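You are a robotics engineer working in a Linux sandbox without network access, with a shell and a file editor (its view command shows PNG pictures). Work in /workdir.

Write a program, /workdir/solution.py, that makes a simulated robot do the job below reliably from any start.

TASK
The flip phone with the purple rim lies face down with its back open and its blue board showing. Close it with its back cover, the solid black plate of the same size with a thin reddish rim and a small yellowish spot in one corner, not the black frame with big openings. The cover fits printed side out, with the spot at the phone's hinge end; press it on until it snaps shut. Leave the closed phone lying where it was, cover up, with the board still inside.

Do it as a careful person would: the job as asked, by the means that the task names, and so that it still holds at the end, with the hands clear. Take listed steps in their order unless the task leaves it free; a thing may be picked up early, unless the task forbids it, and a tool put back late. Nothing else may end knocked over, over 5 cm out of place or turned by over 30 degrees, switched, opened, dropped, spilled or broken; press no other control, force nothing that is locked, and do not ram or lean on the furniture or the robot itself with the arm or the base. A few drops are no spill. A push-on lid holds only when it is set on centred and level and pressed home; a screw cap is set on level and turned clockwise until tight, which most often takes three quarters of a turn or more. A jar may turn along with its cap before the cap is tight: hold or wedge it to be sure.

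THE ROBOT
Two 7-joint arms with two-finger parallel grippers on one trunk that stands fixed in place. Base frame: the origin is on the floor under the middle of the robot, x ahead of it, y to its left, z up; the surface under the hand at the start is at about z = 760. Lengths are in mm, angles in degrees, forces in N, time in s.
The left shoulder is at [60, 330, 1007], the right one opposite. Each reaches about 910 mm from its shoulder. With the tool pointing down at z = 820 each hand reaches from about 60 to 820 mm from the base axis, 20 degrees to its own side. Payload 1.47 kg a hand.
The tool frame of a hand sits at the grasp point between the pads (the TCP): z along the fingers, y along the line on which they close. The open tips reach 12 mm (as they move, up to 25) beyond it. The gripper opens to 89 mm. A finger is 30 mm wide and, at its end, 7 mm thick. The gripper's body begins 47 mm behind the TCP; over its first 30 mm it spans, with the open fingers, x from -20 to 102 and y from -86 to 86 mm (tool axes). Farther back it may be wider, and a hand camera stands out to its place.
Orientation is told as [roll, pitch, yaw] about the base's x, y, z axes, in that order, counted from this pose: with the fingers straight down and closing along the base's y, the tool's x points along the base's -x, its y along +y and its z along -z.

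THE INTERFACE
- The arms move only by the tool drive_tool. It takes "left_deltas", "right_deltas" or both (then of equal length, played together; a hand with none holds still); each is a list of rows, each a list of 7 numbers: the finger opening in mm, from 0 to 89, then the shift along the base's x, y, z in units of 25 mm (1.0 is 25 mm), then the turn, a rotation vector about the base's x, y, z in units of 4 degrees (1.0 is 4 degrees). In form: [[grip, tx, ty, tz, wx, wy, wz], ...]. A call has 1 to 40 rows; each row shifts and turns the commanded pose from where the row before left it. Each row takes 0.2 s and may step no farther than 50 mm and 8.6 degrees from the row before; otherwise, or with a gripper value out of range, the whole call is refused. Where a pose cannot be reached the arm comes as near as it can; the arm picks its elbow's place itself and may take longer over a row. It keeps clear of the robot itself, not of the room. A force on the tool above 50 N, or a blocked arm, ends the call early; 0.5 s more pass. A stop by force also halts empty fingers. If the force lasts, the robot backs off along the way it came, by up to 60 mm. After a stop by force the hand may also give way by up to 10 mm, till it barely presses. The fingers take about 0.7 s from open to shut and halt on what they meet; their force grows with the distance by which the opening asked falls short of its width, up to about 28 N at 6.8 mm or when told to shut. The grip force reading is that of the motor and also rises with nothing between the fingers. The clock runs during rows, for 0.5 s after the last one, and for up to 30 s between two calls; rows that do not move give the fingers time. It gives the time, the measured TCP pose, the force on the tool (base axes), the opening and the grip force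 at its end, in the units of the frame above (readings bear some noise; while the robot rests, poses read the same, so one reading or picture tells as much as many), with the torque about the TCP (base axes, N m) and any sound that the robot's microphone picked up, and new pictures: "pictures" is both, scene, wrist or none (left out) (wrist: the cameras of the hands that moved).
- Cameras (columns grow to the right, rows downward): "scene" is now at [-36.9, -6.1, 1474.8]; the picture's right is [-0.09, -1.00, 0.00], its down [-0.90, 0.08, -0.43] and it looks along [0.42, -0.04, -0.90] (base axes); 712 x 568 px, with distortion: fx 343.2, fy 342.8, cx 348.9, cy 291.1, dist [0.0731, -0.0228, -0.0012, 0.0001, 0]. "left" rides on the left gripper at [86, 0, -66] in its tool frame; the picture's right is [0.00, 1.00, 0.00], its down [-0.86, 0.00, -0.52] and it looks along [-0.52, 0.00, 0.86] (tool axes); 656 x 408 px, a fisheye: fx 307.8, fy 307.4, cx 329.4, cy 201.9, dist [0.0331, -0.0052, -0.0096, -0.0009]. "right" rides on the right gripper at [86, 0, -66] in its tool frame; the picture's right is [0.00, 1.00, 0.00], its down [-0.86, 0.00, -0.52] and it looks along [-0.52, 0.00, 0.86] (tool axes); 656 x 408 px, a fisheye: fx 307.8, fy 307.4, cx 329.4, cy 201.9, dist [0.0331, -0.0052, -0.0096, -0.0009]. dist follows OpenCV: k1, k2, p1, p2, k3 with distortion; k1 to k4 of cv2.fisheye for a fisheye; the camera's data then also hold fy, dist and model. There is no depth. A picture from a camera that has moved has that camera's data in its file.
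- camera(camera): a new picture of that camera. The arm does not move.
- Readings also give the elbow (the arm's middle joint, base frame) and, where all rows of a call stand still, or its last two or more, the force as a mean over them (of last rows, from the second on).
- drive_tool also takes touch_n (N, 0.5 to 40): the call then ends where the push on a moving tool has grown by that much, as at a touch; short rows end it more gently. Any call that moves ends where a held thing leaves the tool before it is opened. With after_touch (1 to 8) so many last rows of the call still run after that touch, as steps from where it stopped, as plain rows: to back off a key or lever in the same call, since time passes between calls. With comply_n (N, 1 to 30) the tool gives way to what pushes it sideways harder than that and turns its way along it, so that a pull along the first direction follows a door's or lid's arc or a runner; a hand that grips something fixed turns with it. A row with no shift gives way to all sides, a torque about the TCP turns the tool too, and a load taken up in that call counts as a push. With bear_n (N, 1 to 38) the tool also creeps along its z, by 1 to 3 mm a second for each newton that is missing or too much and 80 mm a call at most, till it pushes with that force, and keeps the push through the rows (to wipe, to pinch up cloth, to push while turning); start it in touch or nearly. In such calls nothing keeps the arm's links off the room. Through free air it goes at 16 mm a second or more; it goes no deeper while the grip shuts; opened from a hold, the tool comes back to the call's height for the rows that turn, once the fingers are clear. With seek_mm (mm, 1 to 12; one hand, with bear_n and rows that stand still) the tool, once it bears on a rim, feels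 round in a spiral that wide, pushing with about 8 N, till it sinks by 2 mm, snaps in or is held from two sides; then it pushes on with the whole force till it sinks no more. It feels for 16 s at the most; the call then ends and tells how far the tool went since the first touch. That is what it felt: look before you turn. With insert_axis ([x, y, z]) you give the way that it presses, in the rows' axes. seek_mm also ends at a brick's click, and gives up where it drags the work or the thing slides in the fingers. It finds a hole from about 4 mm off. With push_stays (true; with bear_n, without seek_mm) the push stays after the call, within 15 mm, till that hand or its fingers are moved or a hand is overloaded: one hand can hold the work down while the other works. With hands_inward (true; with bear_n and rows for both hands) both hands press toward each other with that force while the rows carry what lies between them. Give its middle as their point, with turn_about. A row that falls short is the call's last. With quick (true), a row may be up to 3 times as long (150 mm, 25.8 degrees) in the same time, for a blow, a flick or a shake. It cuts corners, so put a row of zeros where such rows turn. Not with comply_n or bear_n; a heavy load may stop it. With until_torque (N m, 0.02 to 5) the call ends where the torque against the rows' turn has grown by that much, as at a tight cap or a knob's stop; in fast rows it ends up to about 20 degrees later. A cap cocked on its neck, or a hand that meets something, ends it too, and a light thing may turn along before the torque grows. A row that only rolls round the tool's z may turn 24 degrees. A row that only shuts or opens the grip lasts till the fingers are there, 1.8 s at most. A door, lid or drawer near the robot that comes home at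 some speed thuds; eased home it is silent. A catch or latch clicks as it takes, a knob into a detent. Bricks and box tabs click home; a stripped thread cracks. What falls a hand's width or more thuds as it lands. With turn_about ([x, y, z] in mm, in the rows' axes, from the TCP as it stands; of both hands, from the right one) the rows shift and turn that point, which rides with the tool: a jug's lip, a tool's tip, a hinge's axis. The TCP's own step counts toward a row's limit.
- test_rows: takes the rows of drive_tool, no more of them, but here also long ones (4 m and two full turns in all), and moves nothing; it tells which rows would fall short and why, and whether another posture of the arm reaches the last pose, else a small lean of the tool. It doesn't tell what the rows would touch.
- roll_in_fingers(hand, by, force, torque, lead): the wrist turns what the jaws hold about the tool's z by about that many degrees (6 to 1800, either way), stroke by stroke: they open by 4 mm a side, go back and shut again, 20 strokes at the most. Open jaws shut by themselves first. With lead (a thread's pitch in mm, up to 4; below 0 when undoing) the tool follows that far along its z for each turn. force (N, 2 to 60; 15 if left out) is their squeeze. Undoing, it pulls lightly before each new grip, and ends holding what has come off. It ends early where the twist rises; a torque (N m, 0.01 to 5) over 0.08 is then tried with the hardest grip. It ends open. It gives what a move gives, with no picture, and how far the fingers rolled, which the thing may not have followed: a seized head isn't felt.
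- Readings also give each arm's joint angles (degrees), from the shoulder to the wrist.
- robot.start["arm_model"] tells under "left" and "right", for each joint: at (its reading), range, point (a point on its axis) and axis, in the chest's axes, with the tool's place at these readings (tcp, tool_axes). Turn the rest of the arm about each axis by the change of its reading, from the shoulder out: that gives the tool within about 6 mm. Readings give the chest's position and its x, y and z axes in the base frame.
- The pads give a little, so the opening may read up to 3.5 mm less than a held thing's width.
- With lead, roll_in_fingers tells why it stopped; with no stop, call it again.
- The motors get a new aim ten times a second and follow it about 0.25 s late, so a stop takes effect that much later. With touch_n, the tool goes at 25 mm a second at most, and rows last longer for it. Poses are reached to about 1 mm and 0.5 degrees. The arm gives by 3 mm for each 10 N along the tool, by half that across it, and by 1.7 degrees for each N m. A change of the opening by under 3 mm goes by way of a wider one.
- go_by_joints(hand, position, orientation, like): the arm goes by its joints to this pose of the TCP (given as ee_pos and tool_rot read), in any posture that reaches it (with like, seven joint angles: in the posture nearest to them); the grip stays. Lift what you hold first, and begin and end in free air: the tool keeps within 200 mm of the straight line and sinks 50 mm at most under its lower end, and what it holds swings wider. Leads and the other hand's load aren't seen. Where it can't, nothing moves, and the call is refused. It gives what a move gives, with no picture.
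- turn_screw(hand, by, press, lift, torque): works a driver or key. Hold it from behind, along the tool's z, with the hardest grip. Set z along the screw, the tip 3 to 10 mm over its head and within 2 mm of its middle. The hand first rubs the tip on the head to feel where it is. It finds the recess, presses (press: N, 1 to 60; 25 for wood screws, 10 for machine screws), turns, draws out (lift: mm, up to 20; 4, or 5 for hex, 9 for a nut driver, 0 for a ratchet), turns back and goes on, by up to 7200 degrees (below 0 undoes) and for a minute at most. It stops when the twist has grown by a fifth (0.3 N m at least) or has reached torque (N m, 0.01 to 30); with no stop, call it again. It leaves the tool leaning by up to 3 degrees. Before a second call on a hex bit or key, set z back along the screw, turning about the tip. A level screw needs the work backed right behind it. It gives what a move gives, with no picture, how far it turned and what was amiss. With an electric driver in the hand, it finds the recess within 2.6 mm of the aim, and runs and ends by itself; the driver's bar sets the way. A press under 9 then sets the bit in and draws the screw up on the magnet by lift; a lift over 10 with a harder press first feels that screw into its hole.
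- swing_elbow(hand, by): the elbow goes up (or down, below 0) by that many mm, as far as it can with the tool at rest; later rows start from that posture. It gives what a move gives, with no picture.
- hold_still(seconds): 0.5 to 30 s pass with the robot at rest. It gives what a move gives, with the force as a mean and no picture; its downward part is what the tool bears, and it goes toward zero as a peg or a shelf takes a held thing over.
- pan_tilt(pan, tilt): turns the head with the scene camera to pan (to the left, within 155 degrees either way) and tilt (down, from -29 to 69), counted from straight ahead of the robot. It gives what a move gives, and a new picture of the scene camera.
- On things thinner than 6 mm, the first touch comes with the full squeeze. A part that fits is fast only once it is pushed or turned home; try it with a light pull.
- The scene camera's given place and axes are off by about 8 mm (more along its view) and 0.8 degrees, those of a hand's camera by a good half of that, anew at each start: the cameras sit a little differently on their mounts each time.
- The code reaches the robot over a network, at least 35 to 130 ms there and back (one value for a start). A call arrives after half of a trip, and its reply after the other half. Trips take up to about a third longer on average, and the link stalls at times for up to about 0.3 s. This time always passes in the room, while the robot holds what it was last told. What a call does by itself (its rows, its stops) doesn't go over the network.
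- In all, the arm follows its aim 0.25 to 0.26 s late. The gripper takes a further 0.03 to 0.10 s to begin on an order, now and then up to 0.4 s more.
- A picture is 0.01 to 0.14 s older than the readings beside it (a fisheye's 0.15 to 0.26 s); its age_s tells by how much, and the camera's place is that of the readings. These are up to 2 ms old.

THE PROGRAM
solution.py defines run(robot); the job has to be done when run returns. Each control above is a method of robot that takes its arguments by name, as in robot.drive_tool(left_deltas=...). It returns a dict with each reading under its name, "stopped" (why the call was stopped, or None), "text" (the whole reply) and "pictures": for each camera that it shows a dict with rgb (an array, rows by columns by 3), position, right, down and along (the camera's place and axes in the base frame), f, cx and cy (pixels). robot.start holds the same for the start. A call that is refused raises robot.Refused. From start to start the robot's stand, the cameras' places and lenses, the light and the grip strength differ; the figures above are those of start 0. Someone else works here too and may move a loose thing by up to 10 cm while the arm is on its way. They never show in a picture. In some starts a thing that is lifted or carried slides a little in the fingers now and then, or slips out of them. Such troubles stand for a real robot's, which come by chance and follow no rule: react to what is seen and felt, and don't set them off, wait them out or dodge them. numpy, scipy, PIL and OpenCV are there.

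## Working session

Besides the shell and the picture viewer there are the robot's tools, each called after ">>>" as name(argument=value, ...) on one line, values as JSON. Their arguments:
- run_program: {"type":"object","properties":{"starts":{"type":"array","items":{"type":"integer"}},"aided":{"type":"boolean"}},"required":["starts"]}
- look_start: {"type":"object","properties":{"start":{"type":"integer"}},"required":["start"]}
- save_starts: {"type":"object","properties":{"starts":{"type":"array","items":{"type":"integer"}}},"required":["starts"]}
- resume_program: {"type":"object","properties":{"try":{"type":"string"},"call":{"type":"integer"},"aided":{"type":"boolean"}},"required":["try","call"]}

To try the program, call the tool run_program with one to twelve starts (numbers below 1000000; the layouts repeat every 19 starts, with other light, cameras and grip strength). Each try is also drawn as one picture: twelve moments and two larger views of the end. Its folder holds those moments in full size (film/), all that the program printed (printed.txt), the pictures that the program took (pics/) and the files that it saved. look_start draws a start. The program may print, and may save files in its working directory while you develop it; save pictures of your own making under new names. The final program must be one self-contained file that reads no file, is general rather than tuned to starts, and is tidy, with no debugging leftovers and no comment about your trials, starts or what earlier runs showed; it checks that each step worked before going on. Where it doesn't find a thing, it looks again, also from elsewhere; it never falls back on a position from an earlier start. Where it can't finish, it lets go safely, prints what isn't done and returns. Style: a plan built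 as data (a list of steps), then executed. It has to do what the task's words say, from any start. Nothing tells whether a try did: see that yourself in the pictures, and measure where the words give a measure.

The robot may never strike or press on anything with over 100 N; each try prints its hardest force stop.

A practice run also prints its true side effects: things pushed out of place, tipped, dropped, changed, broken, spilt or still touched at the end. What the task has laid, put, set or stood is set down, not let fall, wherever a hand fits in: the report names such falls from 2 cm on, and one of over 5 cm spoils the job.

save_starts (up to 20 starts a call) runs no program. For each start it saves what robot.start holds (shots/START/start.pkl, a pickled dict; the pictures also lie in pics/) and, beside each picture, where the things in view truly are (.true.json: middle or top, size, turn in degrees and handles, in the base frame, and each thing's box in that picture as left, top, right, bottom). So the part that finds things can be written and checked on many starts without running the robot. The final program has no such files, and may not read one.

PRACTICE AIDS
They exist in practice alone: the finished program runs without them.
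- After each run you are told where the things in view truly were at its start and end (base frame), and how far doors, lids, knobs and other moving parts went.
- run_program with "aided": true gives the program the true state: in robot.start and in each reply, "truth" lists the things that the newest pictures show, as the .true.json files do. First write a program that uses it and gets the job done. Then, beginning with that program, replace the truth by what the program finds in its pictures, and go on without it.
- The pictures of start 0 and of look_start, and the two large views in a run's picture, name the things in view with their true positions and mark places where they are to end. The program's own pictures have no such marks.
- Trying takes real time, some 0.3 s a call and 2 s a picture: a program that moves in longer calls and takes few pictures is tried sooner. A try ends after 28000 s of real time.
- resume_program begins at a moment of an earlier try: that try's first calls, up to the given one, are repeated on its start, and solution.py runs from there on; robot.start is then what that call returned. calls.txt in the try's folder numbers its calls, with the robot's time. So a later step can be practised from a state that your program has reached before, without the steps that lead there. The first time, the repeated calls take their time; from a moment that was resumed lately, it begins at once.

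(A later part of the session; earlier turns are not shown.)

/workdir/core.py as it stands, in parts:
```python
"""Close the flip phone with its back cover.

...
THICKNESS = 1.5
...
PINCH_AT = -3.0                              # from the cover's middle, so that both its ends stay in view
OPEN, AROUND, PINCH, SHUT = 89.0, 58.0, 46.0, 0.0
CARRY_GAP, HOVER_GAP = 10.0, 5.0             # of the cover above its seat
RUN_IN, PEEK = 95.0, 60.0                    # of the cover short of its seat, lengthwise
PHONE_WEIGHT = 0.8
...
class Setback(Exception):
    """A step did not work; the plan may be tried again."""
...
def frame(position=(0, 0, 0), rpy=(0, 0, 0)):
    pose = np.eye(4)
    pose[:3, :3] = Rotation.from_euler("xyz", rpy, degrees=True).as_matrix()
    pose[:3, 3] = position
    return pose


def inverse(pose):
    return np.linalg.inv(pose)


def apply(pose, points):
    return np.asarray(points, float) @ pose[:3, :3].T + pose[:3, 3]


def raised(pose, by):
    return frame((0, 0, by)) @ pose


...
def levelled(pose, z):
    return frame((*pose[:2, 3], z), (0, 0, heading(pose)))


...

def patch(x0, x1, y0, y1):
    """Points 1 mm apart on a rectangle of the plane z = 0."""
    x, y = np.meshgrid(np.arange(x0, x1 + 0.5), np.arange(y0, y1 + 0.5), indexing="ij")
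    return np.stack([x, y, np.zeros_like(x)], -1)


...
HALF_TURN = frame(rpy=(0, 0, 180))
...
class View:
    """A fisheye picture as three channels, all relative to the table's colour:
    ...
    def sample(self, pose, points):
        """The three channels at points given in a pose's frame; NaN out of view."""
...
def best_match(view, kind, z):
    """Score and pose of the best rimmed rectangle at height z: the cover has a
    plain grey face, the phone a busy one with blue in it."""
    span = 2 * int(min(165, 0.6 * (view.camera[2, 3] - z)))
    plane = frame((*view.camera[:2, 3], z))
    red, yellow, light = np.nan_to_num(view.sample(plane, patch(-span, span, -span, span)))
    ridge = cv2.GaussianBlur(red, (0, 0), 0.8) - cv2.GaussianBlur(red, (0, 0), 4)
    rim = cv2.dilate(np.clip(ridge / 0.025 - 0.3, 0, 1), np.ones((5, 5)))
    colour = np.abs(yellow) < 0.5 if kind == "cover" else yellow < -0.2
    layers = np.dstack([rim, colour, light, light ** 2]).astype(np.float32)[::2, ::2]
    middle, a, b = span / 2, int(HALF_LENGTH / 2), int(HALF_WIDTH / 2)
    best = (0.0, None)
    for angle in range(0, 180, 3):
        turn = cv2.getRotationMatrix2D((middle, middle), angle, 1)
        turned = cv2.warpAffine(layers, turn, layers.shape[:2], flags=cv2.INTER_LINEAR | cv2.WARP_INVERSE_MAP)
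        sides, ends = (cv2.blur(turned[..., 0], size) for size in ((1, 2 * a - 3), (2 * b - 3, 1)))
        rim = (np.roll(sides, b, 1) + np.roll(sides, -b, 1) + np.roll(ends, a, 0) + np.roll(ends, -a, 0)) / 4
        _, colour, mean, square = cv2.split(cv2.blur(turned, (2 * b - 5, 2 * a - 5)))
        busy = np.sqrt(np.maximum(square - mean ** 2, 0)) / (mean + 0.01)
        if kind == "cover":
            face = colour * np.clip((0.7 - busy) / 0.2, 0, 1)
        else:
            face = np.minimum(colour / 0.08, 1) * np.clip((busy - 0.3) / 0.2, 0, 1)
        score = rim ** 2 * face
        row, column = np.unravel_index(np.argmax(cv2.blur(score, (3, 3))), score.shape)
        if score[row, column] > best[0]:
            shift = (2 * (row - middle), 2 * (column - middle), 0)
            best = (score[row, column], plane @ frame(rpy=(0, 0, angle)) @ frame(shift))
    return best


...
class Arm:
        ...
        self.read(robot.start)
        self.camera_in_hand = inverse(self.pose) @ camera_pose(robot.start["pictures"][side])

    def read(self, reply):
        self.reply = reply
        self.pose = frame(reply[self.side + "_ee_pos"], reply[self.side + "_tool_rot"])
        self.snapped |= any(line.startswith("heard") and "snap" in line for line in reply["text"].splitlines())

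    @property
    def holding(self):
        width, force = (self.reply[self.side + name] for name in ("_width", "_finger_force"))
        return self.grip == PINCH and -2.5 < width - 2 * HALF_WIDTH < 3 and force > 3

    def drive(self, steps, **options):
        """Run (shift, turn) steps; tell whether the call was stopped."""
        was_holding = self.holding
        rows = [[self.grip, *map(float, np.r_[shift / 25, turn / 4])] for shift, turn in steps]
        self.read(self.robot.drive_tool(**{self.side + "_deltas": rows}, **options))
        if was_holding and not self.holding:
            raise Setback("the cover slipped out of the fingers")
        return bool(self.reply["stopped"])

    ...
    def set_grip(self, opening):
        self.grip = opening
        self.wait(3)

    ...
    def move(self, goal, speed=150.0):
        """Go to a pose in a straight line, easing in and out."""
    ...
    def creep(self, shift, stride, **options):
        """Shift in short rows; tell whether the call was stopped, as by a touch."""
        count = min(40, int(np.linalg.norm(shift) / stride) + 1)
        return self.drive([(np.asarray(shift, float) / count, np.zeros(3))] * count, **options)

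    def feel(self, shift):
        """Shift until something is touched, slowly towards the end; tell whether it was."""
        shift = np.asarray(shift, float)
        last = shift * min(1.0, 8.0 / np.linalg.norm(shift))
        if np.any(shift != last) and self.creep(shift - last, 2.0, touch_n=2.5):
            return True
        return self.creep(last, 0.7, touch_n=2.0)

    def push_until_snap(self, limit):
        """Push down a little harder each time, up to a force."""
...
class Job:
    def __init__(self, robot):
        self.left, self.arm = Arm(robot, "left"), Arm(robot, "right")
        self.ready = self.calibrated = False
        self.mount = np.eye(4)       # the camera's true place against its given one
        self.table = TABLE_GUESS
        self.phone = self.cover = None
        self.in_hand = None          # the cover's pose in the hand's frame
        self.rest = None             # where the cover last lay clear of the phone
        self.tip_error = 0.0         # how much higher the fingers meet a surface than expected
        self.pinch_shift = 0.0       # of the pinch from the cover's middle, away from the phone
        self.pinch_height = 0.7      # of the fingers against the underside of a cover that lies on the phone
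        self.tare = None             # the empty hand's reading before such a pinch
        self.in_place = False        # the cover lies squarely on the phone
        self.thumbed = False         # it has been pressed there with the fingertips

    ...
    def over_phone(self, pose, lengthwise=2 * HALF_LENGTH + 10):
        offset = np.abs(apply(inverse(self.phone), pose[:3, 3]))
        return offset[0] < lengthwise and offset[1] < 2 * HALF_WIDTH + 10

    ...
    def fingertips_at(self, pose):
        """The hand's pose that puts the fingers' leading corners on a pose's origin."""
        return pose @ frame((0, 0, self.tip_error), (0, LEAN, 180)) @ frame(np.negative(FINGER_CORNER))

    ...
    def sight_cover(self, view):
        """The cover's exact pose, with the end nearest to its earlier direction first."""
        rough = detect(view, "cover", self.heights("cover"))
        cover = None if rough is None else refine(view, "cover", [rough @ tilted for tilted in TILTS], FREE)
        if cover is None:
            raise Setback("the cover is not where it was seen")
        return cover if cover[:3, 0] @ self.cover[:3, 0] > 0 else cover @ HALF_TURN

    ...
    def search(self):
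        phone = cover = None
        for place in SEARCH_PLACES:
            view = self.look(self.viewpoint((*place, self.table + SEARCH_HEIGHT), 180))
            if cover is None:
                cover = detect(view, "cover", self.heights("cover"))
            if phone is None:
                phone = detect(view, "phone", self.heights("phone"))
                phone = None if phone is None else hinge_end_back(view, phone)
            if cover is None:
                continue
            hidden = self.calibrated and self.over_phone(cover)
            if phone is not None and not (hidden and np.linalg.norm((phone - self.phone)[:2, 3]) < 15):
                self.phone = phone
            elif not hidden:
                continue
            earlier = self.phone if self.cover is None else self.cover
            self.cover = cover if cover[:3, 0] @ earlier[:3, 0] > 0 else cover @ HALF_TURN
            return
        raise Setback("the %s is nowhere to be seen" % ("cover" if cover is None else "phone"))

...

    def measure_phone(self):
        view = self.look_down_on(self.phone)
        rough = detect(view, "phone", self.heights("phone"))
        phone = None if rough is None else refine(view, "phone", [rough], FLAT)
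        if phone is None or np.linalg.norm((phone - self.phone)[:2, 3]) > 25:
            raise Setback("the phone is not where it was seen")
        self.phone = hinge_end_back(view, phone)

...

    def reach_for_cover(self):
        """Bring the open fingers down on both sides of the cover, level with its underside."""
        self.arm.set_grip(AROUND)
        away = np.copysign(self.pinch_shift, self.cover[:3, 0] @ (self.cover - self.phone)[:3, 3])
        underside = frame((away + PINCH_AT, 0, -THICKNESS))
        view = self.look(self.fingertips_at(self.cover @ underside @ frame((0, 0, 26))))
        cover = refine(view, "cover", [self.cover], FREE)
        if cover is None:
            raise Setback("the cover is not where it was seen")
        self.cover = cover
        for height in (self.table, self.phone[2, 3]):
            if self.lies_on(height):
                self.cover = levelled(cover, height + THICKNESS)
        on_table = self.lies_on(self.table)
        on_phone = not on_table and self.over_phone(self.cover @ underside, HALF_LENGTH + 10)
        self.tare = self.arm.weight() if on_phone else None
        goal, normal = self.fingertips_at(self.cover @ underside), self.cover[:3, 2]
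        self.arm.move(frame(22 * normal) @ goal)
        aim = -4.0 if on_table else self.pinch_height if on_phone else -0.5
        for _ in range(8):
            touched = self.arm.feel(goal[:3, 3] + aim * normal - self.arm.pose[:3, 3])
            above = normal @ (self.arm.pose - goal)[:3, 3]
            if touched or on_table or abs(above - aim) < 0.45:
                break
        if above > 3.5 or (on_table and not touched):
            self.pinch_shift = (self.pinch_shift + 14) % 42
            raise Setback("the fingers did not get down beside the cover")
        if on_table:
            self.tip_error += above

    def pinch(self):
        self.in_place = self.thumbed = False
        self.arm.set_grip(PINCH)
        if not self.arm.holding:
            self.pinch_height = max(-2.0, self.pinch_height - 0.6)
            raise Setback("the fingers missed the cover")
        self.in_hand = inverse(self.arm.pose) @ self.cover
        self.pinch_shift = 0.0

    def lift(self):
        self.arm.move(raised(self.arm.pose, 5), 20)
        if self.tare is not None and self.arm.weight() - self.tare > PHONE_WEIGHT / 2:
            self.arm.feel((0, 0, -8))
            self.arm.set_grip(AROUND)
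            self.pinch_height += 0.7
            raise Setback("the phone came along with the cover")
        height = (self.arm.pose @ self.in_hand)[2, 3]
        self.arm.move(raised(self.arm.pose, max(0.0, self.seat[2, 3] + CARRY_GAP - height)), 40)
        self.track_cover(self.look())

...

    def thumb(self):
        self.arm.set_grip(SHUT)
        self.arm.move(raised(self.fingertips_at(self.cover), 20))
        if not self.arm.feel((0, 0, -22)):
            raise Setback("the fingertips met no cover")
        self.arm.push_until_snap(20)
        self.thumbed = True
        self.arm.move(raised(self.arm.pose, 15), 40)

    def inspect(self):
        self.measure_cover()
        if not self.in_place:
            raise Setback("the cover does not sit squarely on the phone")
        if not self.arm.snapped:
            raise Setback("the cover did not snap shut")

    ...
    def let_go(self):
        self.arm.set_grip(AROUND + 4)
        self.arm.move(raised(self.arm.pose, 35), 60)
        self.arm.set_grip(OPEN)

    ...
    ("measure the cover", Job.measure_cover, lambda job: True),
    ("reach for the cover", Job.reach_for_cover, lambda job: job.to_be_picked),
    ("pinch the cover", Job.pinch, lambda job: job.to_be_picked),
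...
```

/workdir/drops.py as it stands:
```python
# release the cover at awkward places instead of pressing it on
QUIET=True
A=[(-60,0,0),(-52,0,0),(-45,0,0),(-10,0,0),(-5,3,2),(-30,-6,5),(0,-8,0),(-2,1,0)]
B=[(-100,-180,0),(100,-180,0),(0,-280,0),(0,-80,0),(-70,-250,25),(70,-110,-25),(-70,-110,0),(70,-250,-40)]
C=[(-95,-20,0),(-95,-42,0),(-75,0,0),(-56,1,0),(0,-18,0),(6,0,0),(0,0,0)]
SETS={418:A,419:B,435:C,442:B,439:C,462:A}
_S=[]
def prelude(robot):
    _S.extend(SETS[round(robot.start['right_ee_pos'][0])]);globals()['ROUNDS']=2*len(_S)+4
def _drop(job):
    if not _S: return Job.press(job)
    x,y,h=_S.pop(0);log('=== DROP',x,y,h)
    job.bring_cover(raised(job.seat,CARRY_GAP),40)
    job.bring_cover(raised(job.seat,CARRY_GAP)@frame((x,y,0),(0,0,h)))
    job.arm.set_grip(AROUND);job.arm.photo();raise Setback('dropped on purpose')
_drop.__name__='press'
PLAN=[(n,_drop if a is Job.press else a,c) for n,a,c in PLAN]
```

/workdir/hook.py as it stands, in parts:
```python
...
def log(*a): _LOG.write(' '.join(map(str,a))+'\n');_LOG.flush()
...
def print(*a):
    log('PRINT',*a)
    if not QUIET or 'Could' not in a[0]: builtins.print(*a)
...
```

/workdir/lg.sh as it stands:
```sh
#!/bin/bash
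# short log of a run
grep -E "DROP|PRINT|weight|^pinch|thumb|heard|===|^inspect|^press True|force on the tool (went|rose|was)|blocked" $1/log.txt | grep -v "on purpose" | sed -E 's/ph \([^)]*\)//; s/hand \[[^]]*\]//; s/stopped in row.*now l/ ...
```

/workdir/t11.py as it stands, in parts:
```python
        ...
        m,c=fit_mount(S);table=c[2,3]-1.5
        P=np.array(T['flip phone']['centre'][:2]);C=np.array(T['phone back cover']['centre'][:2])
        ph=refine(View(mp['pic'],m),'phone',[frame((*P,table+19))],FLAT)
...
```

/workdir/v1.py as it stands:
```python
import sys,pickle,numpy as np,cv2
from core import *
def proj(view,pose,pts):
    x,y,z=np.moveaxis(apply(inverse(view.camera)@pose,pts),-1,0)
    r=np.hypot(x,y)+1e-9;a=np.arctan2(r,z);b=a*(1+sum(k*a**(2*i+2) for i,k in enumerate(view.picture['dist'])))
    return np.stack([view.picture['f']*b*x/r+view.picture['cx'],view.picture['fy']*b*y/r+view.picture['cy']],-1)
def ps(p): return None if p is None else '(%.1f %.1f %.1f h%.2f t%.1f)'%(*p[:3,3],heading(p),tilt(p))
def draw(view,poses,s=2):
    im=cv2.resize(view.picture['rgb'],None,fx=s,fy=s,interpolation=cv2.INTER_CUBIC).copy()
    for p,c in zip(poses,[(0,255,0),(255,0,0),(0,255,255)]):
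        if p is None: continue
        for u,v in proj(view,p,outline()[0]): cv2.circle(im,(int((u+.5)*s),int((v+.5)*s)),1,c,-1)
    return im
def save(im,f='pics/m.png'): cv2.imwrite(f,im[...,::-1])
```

```bash
cd /workdir; ./lg.sh runs/016_start2 190 | head -34; echo; ./lg.sh runs/016_start1 150 | grep -v weight
```

```text
pinch True cov (379.6 -80.4 760.3 h0.53 t0) w 52.2 13.8 tip 1.1 J [ 22 5 15 150 -73 16 106] | cover [380, -80, 761] 90 0 phone [380, 100, 773] 90 0
=== DROP -95 -20 0
pinch True cov (284.9 80.3 771.3 h0.89 t11.9) w 51.8 16 tip 1.1 J [ 43 17 30 134 -74 46 132] | cover [285, 80, 772] 91 11 phone [380, 100, 773] 91 0
=== DROP -95 -42 0
PRINT Could not pinch the cover: the fingers missed the cover.
pinch False cov (288.3 51.6 770.7 h-3.33 t22.6) w 46 0 tip 1.1 J [ 26 8 29 145 -108 15 167] | cover [289, 53, 771] 86 22 phone [380, 100, 773] 91 0
PRINT Could not pinch the cover: the fingers missed the cover.
pinch False cov (288.3 51.6 770.6 h-3.35 t22.2) w 45.9 0 tip 1.1 J [ 37 7 18 145 -106 14 166] | cover [289, 53, 771] 86 22 phone [380, 100, 773] 91 0
PRINT Could not reach for the cover: the fingers did not get down beside the cover.
PRINT Could not reach for the cover: the fingers did not get down beside the cover.
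PRINT Could not reach for the cover: the fingers did not get down beside the cover.
PRINT Could not pinch the cover: the fingers missed the cover.
pinch False cov (288.3 51.6 770.5 h-3.33 t22.2) w 45.9 0.1 tip 1.1 J [ 58 7 -3 144 -108 11 170] | cover [289, 53, 771] 86 22 phone [380, 100, 773] 91 0
PRINT Could not pinch the cover: the fingers missed the cover.
pinch False cov (288.3 51.6 770.6 h-3.38 t22.5) w 46.1 0 tip 1.1 J [ 62 7 -7 144 -109 11 170] | cover [289, 53, 771] 86 22 phone [380, 100, 773] 91 0
PRINT Could not pinch the cover: the fingers missed the cover.
pinch False cov (288.2 51.7 770.4 h-3.33 t22.4) w 45.9 0.1 tip 1.1 J [ 65 7 -10 144 -109 10 170] | cover [289, 53, 771] 86 22 phone [380, 100, 773] 91 0
PRINT Could not pinch the cover: the fingers missed the cover.
pinch False cov (288.2 51.5 770.4 h-3.31 t22.4) w 46 0 tip 1.1 J [ 68 8 -13 144 -107 10 168] | cover [289, 53, 771] 86 22 phone [380, 100, 773] 91 0
PRINT Could not pinch the cover: the fingers missed the cover.
pinch False cov (288 51.4 770.6 h-3.44 t22.2) w 46.2 0.1 tip 1.1 J [ 70 8 -15 144 -108 10 169] | cover [289, 53, 771] 86 22 phone [380, 100, 773] 91 0
PRINT Could not pinch the cover: the fingers missed the cover.
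pinch False cov (288.2 51.6 770.7 h-3.39 t22.3) w 46.1 0 tip 1.1 J [ 72 8 -17 144 -107 9 168] | cover [289, 53, 771] 86 22 phone [380, 100, 773] 91 0
PRINT Could not pinch the cover: the fingers missed the cover.
pinch False cov (288.2 51.7 770.4 h-3.42 t22.7) w 46.2 0 tip 1.1 J [ 73 8 -18 144 -111 9 173] | cover [289, 53, 771] 86 22 phone [380, 100, 773] 91 0
PRINT Could not pinch the cover: the fingers missed the cover.
pinch False cov (288.2 51.7 770.5 h-3.40 t22.1) w 45.8 0.1 tip 1.1 J [ 75 8 -20 144 -107 9 168] | cover [289, 53, 771] 86 22 phone [380, 100, 773] 91 0
PRINT Could not pinch the cover: the fingers missed the cover.
pinch False cov (288.1 51.7 770.4 h-3.44 t22.5) w 45.9 0.1 tip 1.1 J [ 77 8 -22 144 -108 9 170] | cover [289, 53, 771] 86 22 phone [380, 100, 773] 91 0
PRINT Could not pinch the cover: the fingers missed the cover.
pinch False cov (288 51.4 770.5 h-3.38 t22.2) w 46 0 tip 1.1 J [ 78 8 -24 144 -109 9 171] | cover [289, 53, 771] 86 22 phone [380, 100, 773] 91 0
PRINT Could not pinch the cover: the fingers missed the cover.
pinch False cov (288.3 51.7 770.5 h-3.40 t22.2) w 45.9 0.1 tip 1.1 J [ 85 8 -30 144 -109 7 172] | cover [289, 53, 771] 86 22 phone [380, 100, 773] 91 0
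PRINT Not done: the cover is not confirmed shut on the phone.

pinch True cov (380.3 -129.4 761 h-0.02 t0) w 51.9 10.5 tip 0.3 J [ 30 1 -1 155 -81 12 107] | cover [380, -128, 761] 90 0 phone [380, 50, 773] 90 0
=== DROP -60 0 0
PRINT Could not pinch the cover: the fingers missed the cover.
pinch False cov (322.9 51.1 778.8 h-0.00 t20) w 46.7 1.9 tip 0.3 J [ 52 14 19 138 -81 47 138] | cover [323, 49, 779] 91 19 phone [381, 50, 773] 91 0
pinch True cov (322.7 47.1 779.1 h1.06 t19.9) w 52.1 11.7 tip 0.3 J [ 59 13 11 139 -82 44 139] | cover [323, 47, 778] 91 19 phone [380, 49, 773] 92 0
=== DROP -52 0 0
pinch True cov (328.4 47.8 780 h2.14 t0) w 52.1 11.7 tip 0.3 J [ 50 11 9 137 -54 28 104] | cover [328, 48, 780] 92 0 phone [380, 49, 773] 92 0
=== DROP -45 0 0
pinch True cov (335 48 780 h1.98 t0) w 52.2 11.4 tip 0.3 J [ 48 11 10 137 -54 28 104] | cover [335, 48, 780] 92 0 phone [381, 49, 773] 92 0
=== DROP -10 0 0
pinch True cov (370.3 48.2 780 h1.95 t0) w 52 11.5 tip 0.3 J [ 45 14 9 133 -54 27 99] | cover [370, 48, 780] 92 1 phone [381, 49, 773] 92 0
=== DROP -5 3 2
pinch True cov (374.4 51.3 780 h4.12 t0) w 51.9 11.8 tip 0.3 J [ 40 15 13 133 -58 26 99] | cover [374, 51, 780] 94 0 phone [381, 51, 773] 92 0
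PRINT Could not lift the cover: the phone came along with the cover.
pinch True cov (375.1 51.6 780 h3.89 t0) w 52.1 11.7 tip 0.3 J [ 36 15 18 132 -57 28 99] | cover [375, 52, 780] 94 0 phone [381, 52, 773] 92 0
=== DROP -30 -6 5
pinch True cov (350.8 44.5 780 h7.20 t0) w 51.9 11 tip 0.3 J [ 34 12 21 136 -59 26 100] | cover [350, 45, 780] 97 0 phone [381, 51, 773] 92 0
=== DROP 0 -8 0
pinch True cov (380.9 44.3 780 h1.86 t0) w 52.1 11.3 tip 0.3 J [ 33 15 20 132 -58 29 100] | cover [381, 45, 780] 92 0 phone [381, 49, 773] 92 0
=== DROP -2 1 0
pinch True cov (378.9 49.8 780 h1.99 t0) w 52.1 11.6 tip 0.3 J [ 31 16 23 132 -59 30 102] | cover [379, 50, 781] 92 0 phone [381, 49, 773] 92 0
 ! (381.3 48.9 804.4 h-178.10 t25.3) ['heard: snap'] [-1.1, -1, 5.3]
press True cov (381 49.2 784.6 h2.17 t0.1) w 52.1 11.2 tip 0.3 J [ 31 16 23 131 -59 30 102] | cover [381, 49, 780] 92 0 phone [381, 49, 773] 92 0
inspect True cov (380.8 49.3 780.7 h2.14 t0.8) w 88.8 0 tip 0.3 inpl True J [ 30 10 26 133 -50 32 94] | cover [380, 49, 780] 92 0 phone [380, 49, 773]
PRINT The phone is shut.
```

```bash
cd /workdir; sed -n 22,75p runs/016_start4/log.txt | sed -E 's/\.0\b//g; s/ +/ /g; s/tip [0-9.]+//' | cut -c1-230; python3 - <<'E'
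import pickle,numpy as np,cv2
D=pickle.load(open('/workdir/runs/016_start4/data.pkl','rb'))
print([(i,d['tag']) for i,d in enumerate(D)][8:30])
ims=[D[i]['pic']['rgb'] for i in range(10,19)]
cv2.imwrite('/workdir/pics/m.png',np.vstack([np.hstack(ims[i:i+3]) for i in (0,3,6)])[...,::-1])
E
```

```text
PRINT Could not press the cover on: dropped on purpose.
press False t 73.2 cov (380.2 50 785.9 h0.45 t0.1) ph (380.1 49.5 778.3 h0.28 t0) hand [ 282.2 -131.5 815.5] w 57.6 0  inpl False J [ 29 -25 19 174 -39 16 84] | cover [281, -132, 761] 90 0 phone [380, 50, 773] 90 0
put_down True t 73.2 cov (380.2 50 785.9 h0.45 t0.1) ph (380.1 49.5 778.3 h0.28 t0) hand [ 282.2 -131.5 815.5] w 57.6 0  inpl False J [ 29 -25 19 174 -39 16 84] | cover [281, -132, 761] 90 0 phone [380, 50, 773] 90 0
let_go True t 77.9 cov (380.2 50 785.9 h0.45 t0.1) ph (380.1 49.5 778.3 h0.28 t0) hand [ 281.7 -130.6 851.1] w 88.6 0.2  inpl False J [ 40 -34 11 174 -29 27 74] | cover [281, -132, 761] 90 0 phone [380, 50, 773] 90 0
 det cover ['0.67', '0.64', '0.57']
 det phone ['0.94']
search True t 81.1 cov (383.4 52.4 760.8 h3.00 t0) ph (380.1 49.5 778.3 h0.28 t0) hand [332. -0.9 984.4] w 88.6 0.2  inpl False J [ 43 -18 16 138 -22 49 70] | cover [281, -132, 761] 90 0 phone [380, 50, 773] 90 0
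 det cover ['0.52', '0.31', '0.18']
measure_cover True t 85.1 cov (380.3 51.1 767.2 h-0.03 t2.6) ph (380.1 49.5 778.3 h0.28 t0) hand [373.6 51.5 814.2] w 88.6 0  inpl False J [ 38 13 16 133 -54 28 98] | cover [281, -132, 761] 90 0 phone [380, 50, 773] 90 0
PRINT Could not reach for the cover: the cover is not where it was seen.
reach_for_cover False t 89 cov (380.3 51.1 767.2 h-0.03 t2.6) ph (380.1 49.5 778.3 h0.28 t0) hand [379. 51.9 818.7] w 57.6 0  inpl False J [ 40 14 15 132 -57 31 103] | cover [281, -132, 761] 90 0 phone [380, 50, 773] 90 0
put_down True t 89 cov (380.3 51.1 767.2 h-0.03 t2.6) ph (380.1 49.5 778.3 h0.28 t0) hand [379. 51.9 818.7] w 57.6 0  inpl False J [ 40 14 15 132 -57 31 103] | cover [281, -132, 761] 90 0 phone [380, 50, 773] 90 0
let_go True t 93.6 cov (380.3 51.1 767.2 h-0.03 t2.6) ph (380.1 49.5 778.3 h0.28 t0) hand [378.1 50.7 855.1] w 88.7 0  inpl False J [ 39 8 17 132 -50 33 96] | cover [281, -132, 761] 90 0 phone [380, 50, 773] 90 0
 det cover ['0.68', '0.65', '0.62']
 det phone ['0.84']
search True t 96.5 cov (381.2 52.1 760.8 h0.00 t0) ph (380.1 49.5 778.3 h0.28 t0) hand [328.8 -0.2 983.8] w 88.7 0.1  inpl False J [ 44 -19 14 138 -22 49 72] | cover [281, -132, 761] 90 0 phone [380, 50, 773] 90 0
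 det cover ['0.42', '0.29', '0.14']
PRINT Could not measure the cover: the cover is not where it was seen.
measure_cover False t 100.7 cov (381.2 52.1 760.8 h0.00 t0) ph (380.1 49.5 778.3 h0.28 t0) hand [372.6 53.4 813.9] w 88.7 0.1  inpl False J [ 40 14 15 132 -53 30 100] | cover [281, -132, 761] 90 0 phone [380, 50, 773] 90 0
put_down True t 100.7 cov (381.2 52.1 760.8 h0.00 t0) ph (380.1 49.5 778.3 h0.28 t0) hand [372.6 53.4 813.9] w 88.7 0.1  inpl False J [ 40 14 15 132 -53 30 100] | cover [281, -132, 761] 90 0 phone [380, 50, 773] 90 0
let_go True t 105.5 cov (381.2 52.1 760.8 h0.00 t0) ph (380.1 49.5 778.3 h0.28 t0) hand [374.1 52.3 849.5] w 88.8 0.1  inpl False J [ 39 9 17 132 -45 33 93] | cover [281, -132, 761] 90 0 phone [380, 50, 773] 90 0
 det cover ['0.65', '0.65', '0.58']
 det phone ['0.84']
search True t 108.6 cov (382.2 52.8 760.8 h3.00 t0) ph (380.1 49.5 778.3 h0.28 t0) hand [328.5 0.1 983.9] w 88.8 0  inpl False J [ 41 -19 17 138 -21 48 70] | cover [281, -132, 761] 90 0 phone [380, 50, 773] 90 0
 det cover ['0.55', '0.30', '0.17']
measure_cover True t 112.8 cov (380.6 50 772.9 h1.36 t5.9) ph (380.1 49.5 778.3 h0.28 t0) hand [375.6 52. 815. ] w 88.8 0  inpl False J [ 37 14 18 132 -54 29 97] | cover [281, -132, 761] 90 0 phone [380, 50, 773] 90 0
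 weight -0.02
reach_for_cover True t 132.2 cov (379.6 49.4 779.8 h0.31 t0) ph (380.1 49.5 778.3 h0.28 t0) hand [381.1 48.7 805.3] w 57.7 0.1  inpl False J [ 37 16 16 131 -56 29 100] | cover [281, -132, 761] 90 0 phone [380, 50, 773] 90 0
 ! (380.8 48.3 806.2 h-179.60 t24.9) stopped in row 3 (right hand): the held thing left the tool; the commanded pose is now the measured one [] [-0.2, 0, 1.3]
PRINT Could not pinch the cover: the fingers missed the cover.
pinch False t 133.9 cov (379.6 49.4 779.8 h0.31 t0) ph (380.1 49.5 778.3 h0.28 t0) hand [380.8 48.3 806.2] w 49.2 0.1  inpl False J [ 37 15 17 131 -55 29 100] | cover [281, -132, 761] 90 0 phone [380, 53, 773] 90 0
put_down True t 133.9 cov (379.6 49.4 779.8 h0.31 t0) ph (380.1 49.5 778.3 h0.28 t0) hand [380.8 48.3 806.2] w 49.2 0.1  inpl False J [ 37 15 17 131 -55 29 100] | cover [281, -132, 761] 90 0 phone [380, 53, 773] 90 0
let_go True t 138.6 cov (379.6 49.4 779.8 h0.31 t0) ph (380.1 49.5 778.3 h0.28 t0) hand [380.2 49.4 840.4] w 88.7 0  inpl False J [ 36 10 19 132 -48 32 94] | cover [281, -132, 761] 90 0 phone [380, 52, 773] 90 0
 det cover ['0.65', '0.65', '0.59']
 det phone ['0.94']
search True t 141.6 cov (383.4 54.6 760.8 h3.00 t0) ph (380.1 49.5 778.3 h0.28 t0) hand [330.4 -1.8 983.5] w 88.7 0  inpl False J [ 38 -20 20 139 -20 48 70] | cover [281, -132, 761] 90 0 phone [380, 52, 773] 90 0
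 det cover ['0.50', '0.33', '0.16']
measure_cover True t 145.8 cov (380.4 51.9 776.4 h0.45 t0.4) ph (380.1 49.5 778.3 h0.28 t0) hand [375.2 54.5 815.6] w 88.7 0  inpl True J [ 34 14 21 132 -54 30 98] | cover [281, -132, 761] 90 0 phone [380, 52, 773] 90 0
PRINT Could not press it home with the fingertips: the fingertips met no cover.
thumb False t 154.5 cov (380.4 51.9 776.4 h0.45 t0.4) ph (380.1 49.5 778.3 h0.28 t0) hand [385.6 53.1 801.8] w 0.1 16.3  inpl True J [ 34 17 19 130 -57 30 101] | cover [281, -132, 761] 90 0 phone [380, 52, 773] 90 0
put_down True t 154.5 cov (380.4 51.9 776.4 h0.45 t0.4) ph (380.1 49.5 778.3 h0.28 t0) hand [385.6 53.1 801.8] w 0.1 16.3  inpl True J [ 34 17 19 130 -57 30 101] | cover [281, -132, 761] 90 0 phone [380, 52, 773] 90 0
let_go True t 164 cov (380.4 51.9 776.4 h0.45 t0.4) ph (380.1 49.5 778.3 h0.28 t0) hand [385.5 52.5 836.4] w 91.8 0  inpl True J [ 32 12 22 131 -49 32 94] | cover [281, -132, 761] 90 0 phone [370, 52, 832] 90 3
 det cover ['0.99', '0.99', '0.92']
 det phone ['0.36']
 det phone ['0.37']
 det phone ['0.36']
 det phone ['0.50']
 det phone ['0.39']
 det phone ['0.38']
 det phone ['0.37']
PRINT Could not find the phone and its cover: the phone is nowhere to be seen.
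search False t 190.4 cov (380.4 51.9 776.4 h0.45 t0.4) ph (380.1 49.5 778.3 h0.28 t0) hand [239.3 -1.6 985.4] w 92.6 0.2  inpl True J [ 44 -29 27 143 -13 54 76] | cover [281, -132, 761] 90 0 phone [223, -2, 980] 89 2
put_down True t 190.4 cov (380.4 51.9 776.4 h0.45 t0.4) ph (380.1 49.5 778.3 h0.28 t0) hand [239.3 -1.6 985.4] w 92.6 0.2  inpl True J [ 44 -29 27 143 -13 54 76] | cover [281, -132, 761] 90 0 phone [223, -2, 980] 89 2
 ! (239.5 -1.9 985.5 h-180.00 t24.9) ['heard: thud'] [-0.4, 0.8, 0.8]
[(8, 'carry'), (9, 'line_up'), (10, 'line_up'), (11, 'search'), (12, 'measure_cover'), (13, 'reach_for_cover'), (14, 'search'), (15, 'measure_cover'), (16, 'search'), (17, 'measure_cover'), (18, 'reach_for_cover'), (19, 'search'), (20, 'measure_cover'), (21, 'search'), (22, 'search'), (23, 'search'), (24, 'search'), (25, 'search'), (26, 'search'), (27, 'search'), (28, 'search'), (29, 'measure_cover')]
```

View /workdir/pics/m.png

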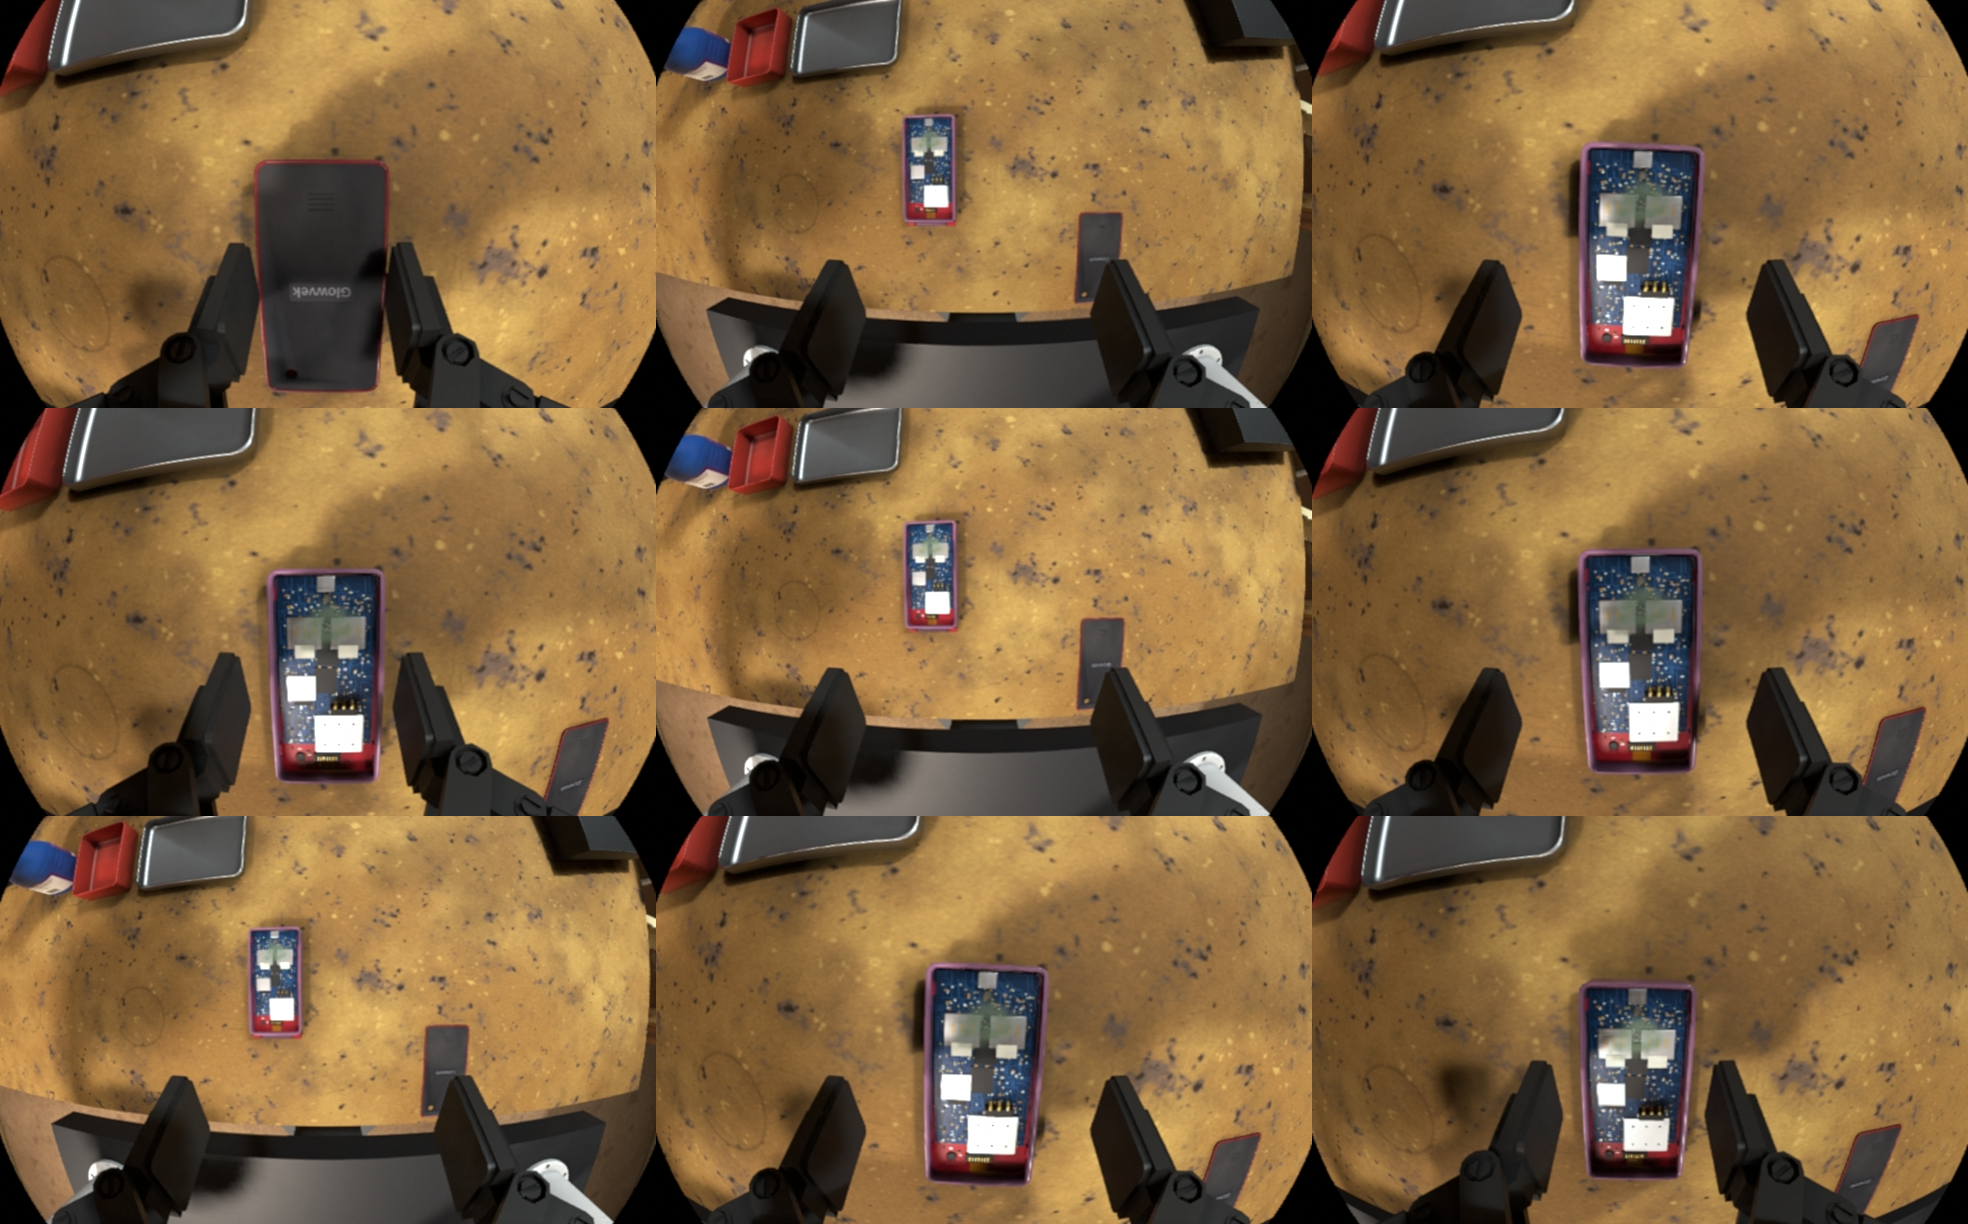

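```bash
cd /workdir; cat > t13.py <<'E'
from v1 import *
import glob,collections,os
np.set_printoptions(precision=2,suppress=True,linewidth=200)
F=collections.defaultdict(list)
for r in sorted(glob.glob('runs/01[2-9]_*')):
    if not os.path.exists(r+'/data.pkl'): continue
    D=pickle.load(open(r+'/data.pkl','rb'))
    for i,d in enumerate(D):
        if d['tag'] not in('search','calibrate','measure_phone','measure_cover','inspect'): continue
        if r.endswith('016_start4') and i>20: continue
        v=View(d['pic'],d['mount']);T=d['truth']
        c,p=T['phone back cover'],T['flip phone']
        for kind,t,z in(('cover',c,c['centre'][2]+.5),('phone',p,779)):
            if kind=='phone' and np.linalg.norm(np.subtract(c['centre'],p['centre'])[:2])<130: continue
            pose=frame((*t['centre'][:2],z),(0,0,t['yaw']-90))
            if np.linalg.norm((pose-v.camera)[:2,3])>0.75*(v.camera[2,3]-z): continue
            red,yellow,light=v.sample(pose,patch(-60,60,-34,34))
            if not np.isfinite(light[12:-12,12:-12]).all(): continue
            light=np.nan_to_num(light);L=np.log(light+0.08)
            fine=np.abs(cv2.GaussianBlur(L,(0,0),0.8)-cv2.GaussianBlur(L,(0,0),2.5))
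            I=(slice(13,-13),slice(14,-14))
            F[kind].append((np.mean(yellow[I]<-0.2),np.mean(np.abs(yellow[I])<0.5),light[I].std()/(light[I].mean()+.01),fine[I].mean(),np.mean(fine[I]>0.08),r[5:],d['tag']))
for k,a in F.items():
    A=np.array([x[:5] for x in a]);print(k,len(a),'blue grey busy fine share');print(np.percentile(A,[0,2,50,98,100],axis=0))
    for j in (3,4):
        o=np.argsort(A[:,j]);print([('%.3f'%a[i][j],)+a[i][5:] for i in (o[-4:] if k=='cover' else o[:4])])
E
OMP_NUM_THREADS=1 python3 t13.py
```

```text
cover 443 blue grey busy fine share
[[0.   0.83 0.13 0.02 0.04]
 [0.   0.89 0.14 0.02 0.04]
 [0.   0.99 0.19 0.02 0.07]
 [0.35 1.   0.4  0.04 0.15]
 [0.87 1.   0.55 0.05 0.26]]
[('0.043', '013_start23', 'calibrate'), ('0.048', '013_start20', 'calibrate'), ('0.049', '013_start22', 'calibrate'), ('0.054', '013_start16', 'calibrate')]
[('0.189', '013_start23', 'calibrate'), ('0.205', '013_start20', 'calibrate'), ('0.220', '013_start22', 'calibrate'), ('0.261', '013_start16', 'calibrate')]
phone 71 blue grey busy fine share
[[0.3  0.45 0.45 0.08 0.45]
 [0.31 0.49 0.46 0.09 0.46]
 [0.38 0.59 0.57 0.11 0.53]
 [0.51 0.71 0.74 0.13 0.6 ]
 [0.61 0.75 0.76 0.14 0.61]]
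[('0.084', '012_start6', 'search'), ('0.089', '016_start2', 'search'), ('0.089', '014_start2', 'search'), ('0.091', '016_start4', 'search')]
[('0.454', '014_start2', 'search'), ('0.454', '016_start2', 'search'), ('0.465', '012_start5', 'search'), ('0.466', '014_start1', 'search')]
```

```bash
cd /workdir; python3 - <<'E'
s=open('core.py').read()
def rep(a,b):
    global s
    assert s.count(a)==1,(s.count(a),a)
    s=s.replace(a,b)
rep('''    layers = np.dstack([rim, colour, light, light ** 2]).astype(np.float32)[::2, ::2]
''','''    shade = np.log(light + 0.08)
    detail = np.abs(cv2.GaussianBlur(shade, (0, 0), 0.8) - cv2.GaussianBlur(shade, (0, 0), 2.5)) > 0.08
    layers = np.dstack([rim, colour, detail]).astype(np.float32)[::2, ::2]
''')
rep('''        _, colour, mean, square = cv2.split(cv2.blur(turned, (2 * b - 5, 2 * a - 5)))
        busy = np.sqrt(np.maximum(square - mean ** 2, 0)) / (mean + 0.01)
        if kind == "cover":
            face = colour * np.clip((0.7 - busy) / 0.2, 0, 1)
        else:
            face = np.minimum(colour / 0.08, 1) * np.clip((busy - 0.3) / 0.2, 0, 1)
''','''        _, colour, detail = cv2.split(cv2.blur(turned, (2 * b - 5, 2 * a - 5)))
        if kind == "cover":
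            face = colour * np.clip((0.38 - detail) / 0.1, 0, 1)
        else:
            face = np.minimum(colour / 0.08, 1) * np.clip((detail - 0.25) / 0.1, 0, 1)
''')
rep("RUN_IN, PEEK = 95.0, 60.0 ","RUN_IN, PEEK = 115.0, 60.0")
open('core.py','w').write(s)
E
cat > t14.py <<'E'
from v1 import *
import glob,collections,os
np.set_printoptions(precision=2,suppress=True,linewidth=200)
S=collections.defaultdict(list);half=int(sys.argv[1])
for r in sorted(glob.glob(sys.argv[2]))[half::2]:
    if not os.path.exists(r+'/data.pkl'): continue
    D=pickle.load(open(r+'/data.pkl','rb'));seen=set()
    for i,d in enumerate(D):
        if d['tag'] not in('search','calibrate','measure_phone','measure_cover','inspect'): continue
        if r.endswith('016_start4') and i>20: continue
        v=View(d['pic'],d['mount']);T=d['truth']
        c,p=T['phone back cover'],T['flip phone']
        key=(d['tag'],tuple(np.round(v.camera[:3,3]/20)),tuple(np.round(np.array(c['centre'])/5)))
        if key in seen: continue
        seen.add(key)
        cal=not np.allclose(d['mount'],np.eye(4))
        for kind,t in(('cover',c),('phone',p)):
            if kind=='phone' and d['tag'] not in('search','measure_phone','inspect'): continue
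            base=d['table']+(1.5 if kind=='cover' else 19)
            hs=(d['table']+np.array((1.5,11,21) if kind=='cover' else (19,))) if cal else base+np.arange(-20,21,10)
            s,pose=max((best_match(v,kind,z) for z in hs),key=lambda m:m[0])
            true=pose is not None and np.linalg.norm(pose[:2,3]-t['centre'][:2])<25
            S[kind,true].append((round(float(s),2),r[5:],i,d['tag']))
for k,a in S.items():
    a.sort();print(k,len(a),a[:7] if k[1] else a[-4:])
E
export OMP_NUM_THREADS=1; for h in 0 1; do python3 t14.py $h 'runs/01[2-9]_*' > /tmp/o$h.txt 2>&1 & done; wait; cat /tmp/o0.txt /tmp/o1.txt
```

```text
('cover', np.True_) 124 [(0.25, '014_start1', 108, 'measure_phone'), (0.25, '014_start1', 114, 'measure_phone'), (0.38, '013_start22', 4, 'measure_phone'), (0.41, '014_start1', 55, 'measure_phone'), (0.5, '014_start1', 80, 'measure_phone'), (0.52, '014_start1', 133, 'search'), (0.55, '014_start1', 131, 'search')]
('phone', np.True_) 38 [(0.12, '014_start1', 133, 'search'), (0.27, '014_start1', 150, 'search'), (0.27, '014_start1', 152, 'search'), (0.42, '014_start1', 41, 'search'), (0.49, '014_start1', 74, 'search'), (0.61, '013_start14', 8, 'search'), (0.68, '016_start2', 11, 'search')]
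('phone', np.False_) 21 [(0.11, '015_start1', 11, 'search'), (0.11, '015_start1', 17, 'search'), (0.15, '014_start1', 102, 'search'), (0.2, '014_start1', 47, 'search')]
('cover', np.False_) 2 [(0.08, '014_start1', 34, 'measure_phone'), (0.14, '014_start1', 22, 'measure_phone')]
('cover', np.True_) 118 [(0.51, '016_start4', 11, 'search'), (0.55, '012_start13', 4, 'measure_phone'), (0.56, '012_start6', 4, 'measure_phone'), (0.56, '013_start17', 4, 'measure_phone'), (0.56, '013_start19', 4, 'measure_phone'), (0.56, '016_start4', 4, 'measure_phone'), (0.57, '013_start23', 4, 'measure_phone')]
('phone', np.True_) 36 [(0.15, '016_start1', 20, 'search'), (0.38, '016_start1', 13, 'search'), (0.44, '016_start1', 10, 'search'), (0.58, '014_start2', 40, 'search'), (0.6, '013_start12', 8, 'search'), (0.6, '014_start2', 43, 'search'), (0.67, '014_start2', 14, 'search')]
('phone', False) 15 [(0.07, '016_start1', 48, 'search'), (0.08, '013_start21', 11, 'inspect'), (0.08, '016_start1', 39, 'search'), (0.15, '016_start1', 26, 'search')]
('cover', np.False_) 2 [(0.09, '016_start4', 12, 'measure_cover'), (0.09, '016_start4', 15, 'measure_cover')]
```

```bash
cd /workdir; python3 - <<'E'
s=open('core.py').read()
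def rep(a,b):
    global s
    assert s.count(a)==1,(s.count(a),a)
    s=s.replace(a,b)
rep('''        self.pinch_shift = 0.0       # of the pinch from the cover's middle, away from the phone
''','''        self.misses = 0              # failed pinches in a row
''')
rep('''        away = np.copysign(self.pinch_shift, self.cover[:3, 0] @ (self.cover - self.phone)[:3, 3])
        underside = frame((away + PINCH_AT, 0, -THICKNESS))
''','''        underside = frame((PINCH_AT, 0, -THICKNESS))
''')
rep('''            self.pinch_shift = (self.pinch_shift + 14) % 42
''','''            self.misses += 1
''')
rep('''            self.pinch_height = max(-2.0, self.pinch_height - 0.6)
''','''            self.pinch_height = max(-0.5, self.pinch_height - 0.5)
            self.misses += 1
''')
rep('''        self.pinch_shift = 0.0
''','''        self.misses = 0
''')
rep("self.pinch_height += 0.7","self.pinch_height = min(1.7, self.pinch_height + 0.5)")
a=s.index("    def thumb(self)");b=s.index("    def inspect(self)")
s=s[:a]+'''    def thumb(self):
        self.thumbed = True
        self.touch_cover(self.cover)
        self.arm.push_until_snap(20)

'''+s[b:]
rep('''    def reach_for_cover(self):''','''    def draw_clear(self):
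        """Slide a cover that leans on the phone, or lies against it, sideways with the fingertips."""
        self.misses = 0
        away = self.phone[:3, 1] * np.copysign(1, apply(inverse(self.phone), self.cover[:3, 3])[1])
        self.touch_cover(frame(12 * away) @ levelled(self.cover, self.cover[2, 3]))
        self.arm.creep(40 * away, 1.0, bear_n=3)
        raise Setback("it lay too near the phone and had to be drawn clear first")

    def reach_for_cover(self):''')
rep('''    # looks
''','''    def touch_cover(self, pose):
        self.arm.set_grip(SHUT)
        self.arm.move(raised(self.fingertips_at(pose), 22))
        if not self.arm.feel((0, 0, -22 - (0 if self.in_place else 6))):
            raise Setback("the fingertips met no cover")

    # looks
''')
rep('''        self.arm.set_grip(AROUND + 4)
        self.arm.move(raised''','''        if self.arm.grip == PINCH:
            self.arm.set_grip(AROUND + 4)
        self.arm.move(raised''')
rep('''    @property
    def to_be_picked(self):''','''    @property
    def wedged(self):
        return self.misses >= 2 and self.over_phone(self.cover) and self.cover[2, 3] < self.phone[2, 3] - 3

    @property
    def to_be_picked(self):''')
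rep('''    ("reach for the cover", Job''','''    ("get at the cover", Job.draw_clear, lambda job: job.wedged),
    ("reach for the cover", Job''')
rep('''            hidden = self.calibrated and self.over_phone(cover)
            if phone is not None and not (hidden and np.linalg.norm((phone - self.phone)[:2, 3]) < 15):
                self.phone = phone
            elif not hidden:
                continue
            earlier = self.phone if self.cover is None else self.cover
            self.cover = cover if cover[:3, 0] @ earlier[:3, 0] > 0 else cover @ HALF_TURN
            return
''','''            if not (self.calibrated and self.over_phone(cover)):
                if phone is None:
                    continue
                self.phone = phone
            elif phone is not None and np.linalg.norm((phone - self.phone)[:2, 3]) > 15:
                self.phone = facing_as(phone, self.phone)
            self.cover = facing_as(cover, self.phone if self.cover is None else self.cover)
            return
''')
rep("return cover if cover[:3, 0] @ self.cover[:3, 0] > 0 else cover @ HALF_TURN","return facing_as(cover, self.cover)")
rep('''def patch(''','''def facing_as(pose, other):
    return pose if pose[:3, 0] @ other[:3, 0] > 0 else pose @ HALF_TURN


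def patch(''')
open('core.py','w').write(s)
s=open('drops.py').read()
s=s.replace("C=[(-95,-20,0),(-95,-42,0),(-75,0,0),(-56,1,0),(0,-18,0),(6,0,0),(0,0,0)]","C=[(-95,-42,0),(-115,-30,0),(-110,0,0),(-50,-40,0),(0,-58,0),(-56,1,0),(6,0,0),(0,0,0)]").replace("2*len(_S)+4","3*len(_S)+2")
open('drops.py','w').write(s)
E
cat core.py hook.py drops.py > solution.py; python3 -c "import solution"
```

```text
(no output)
```

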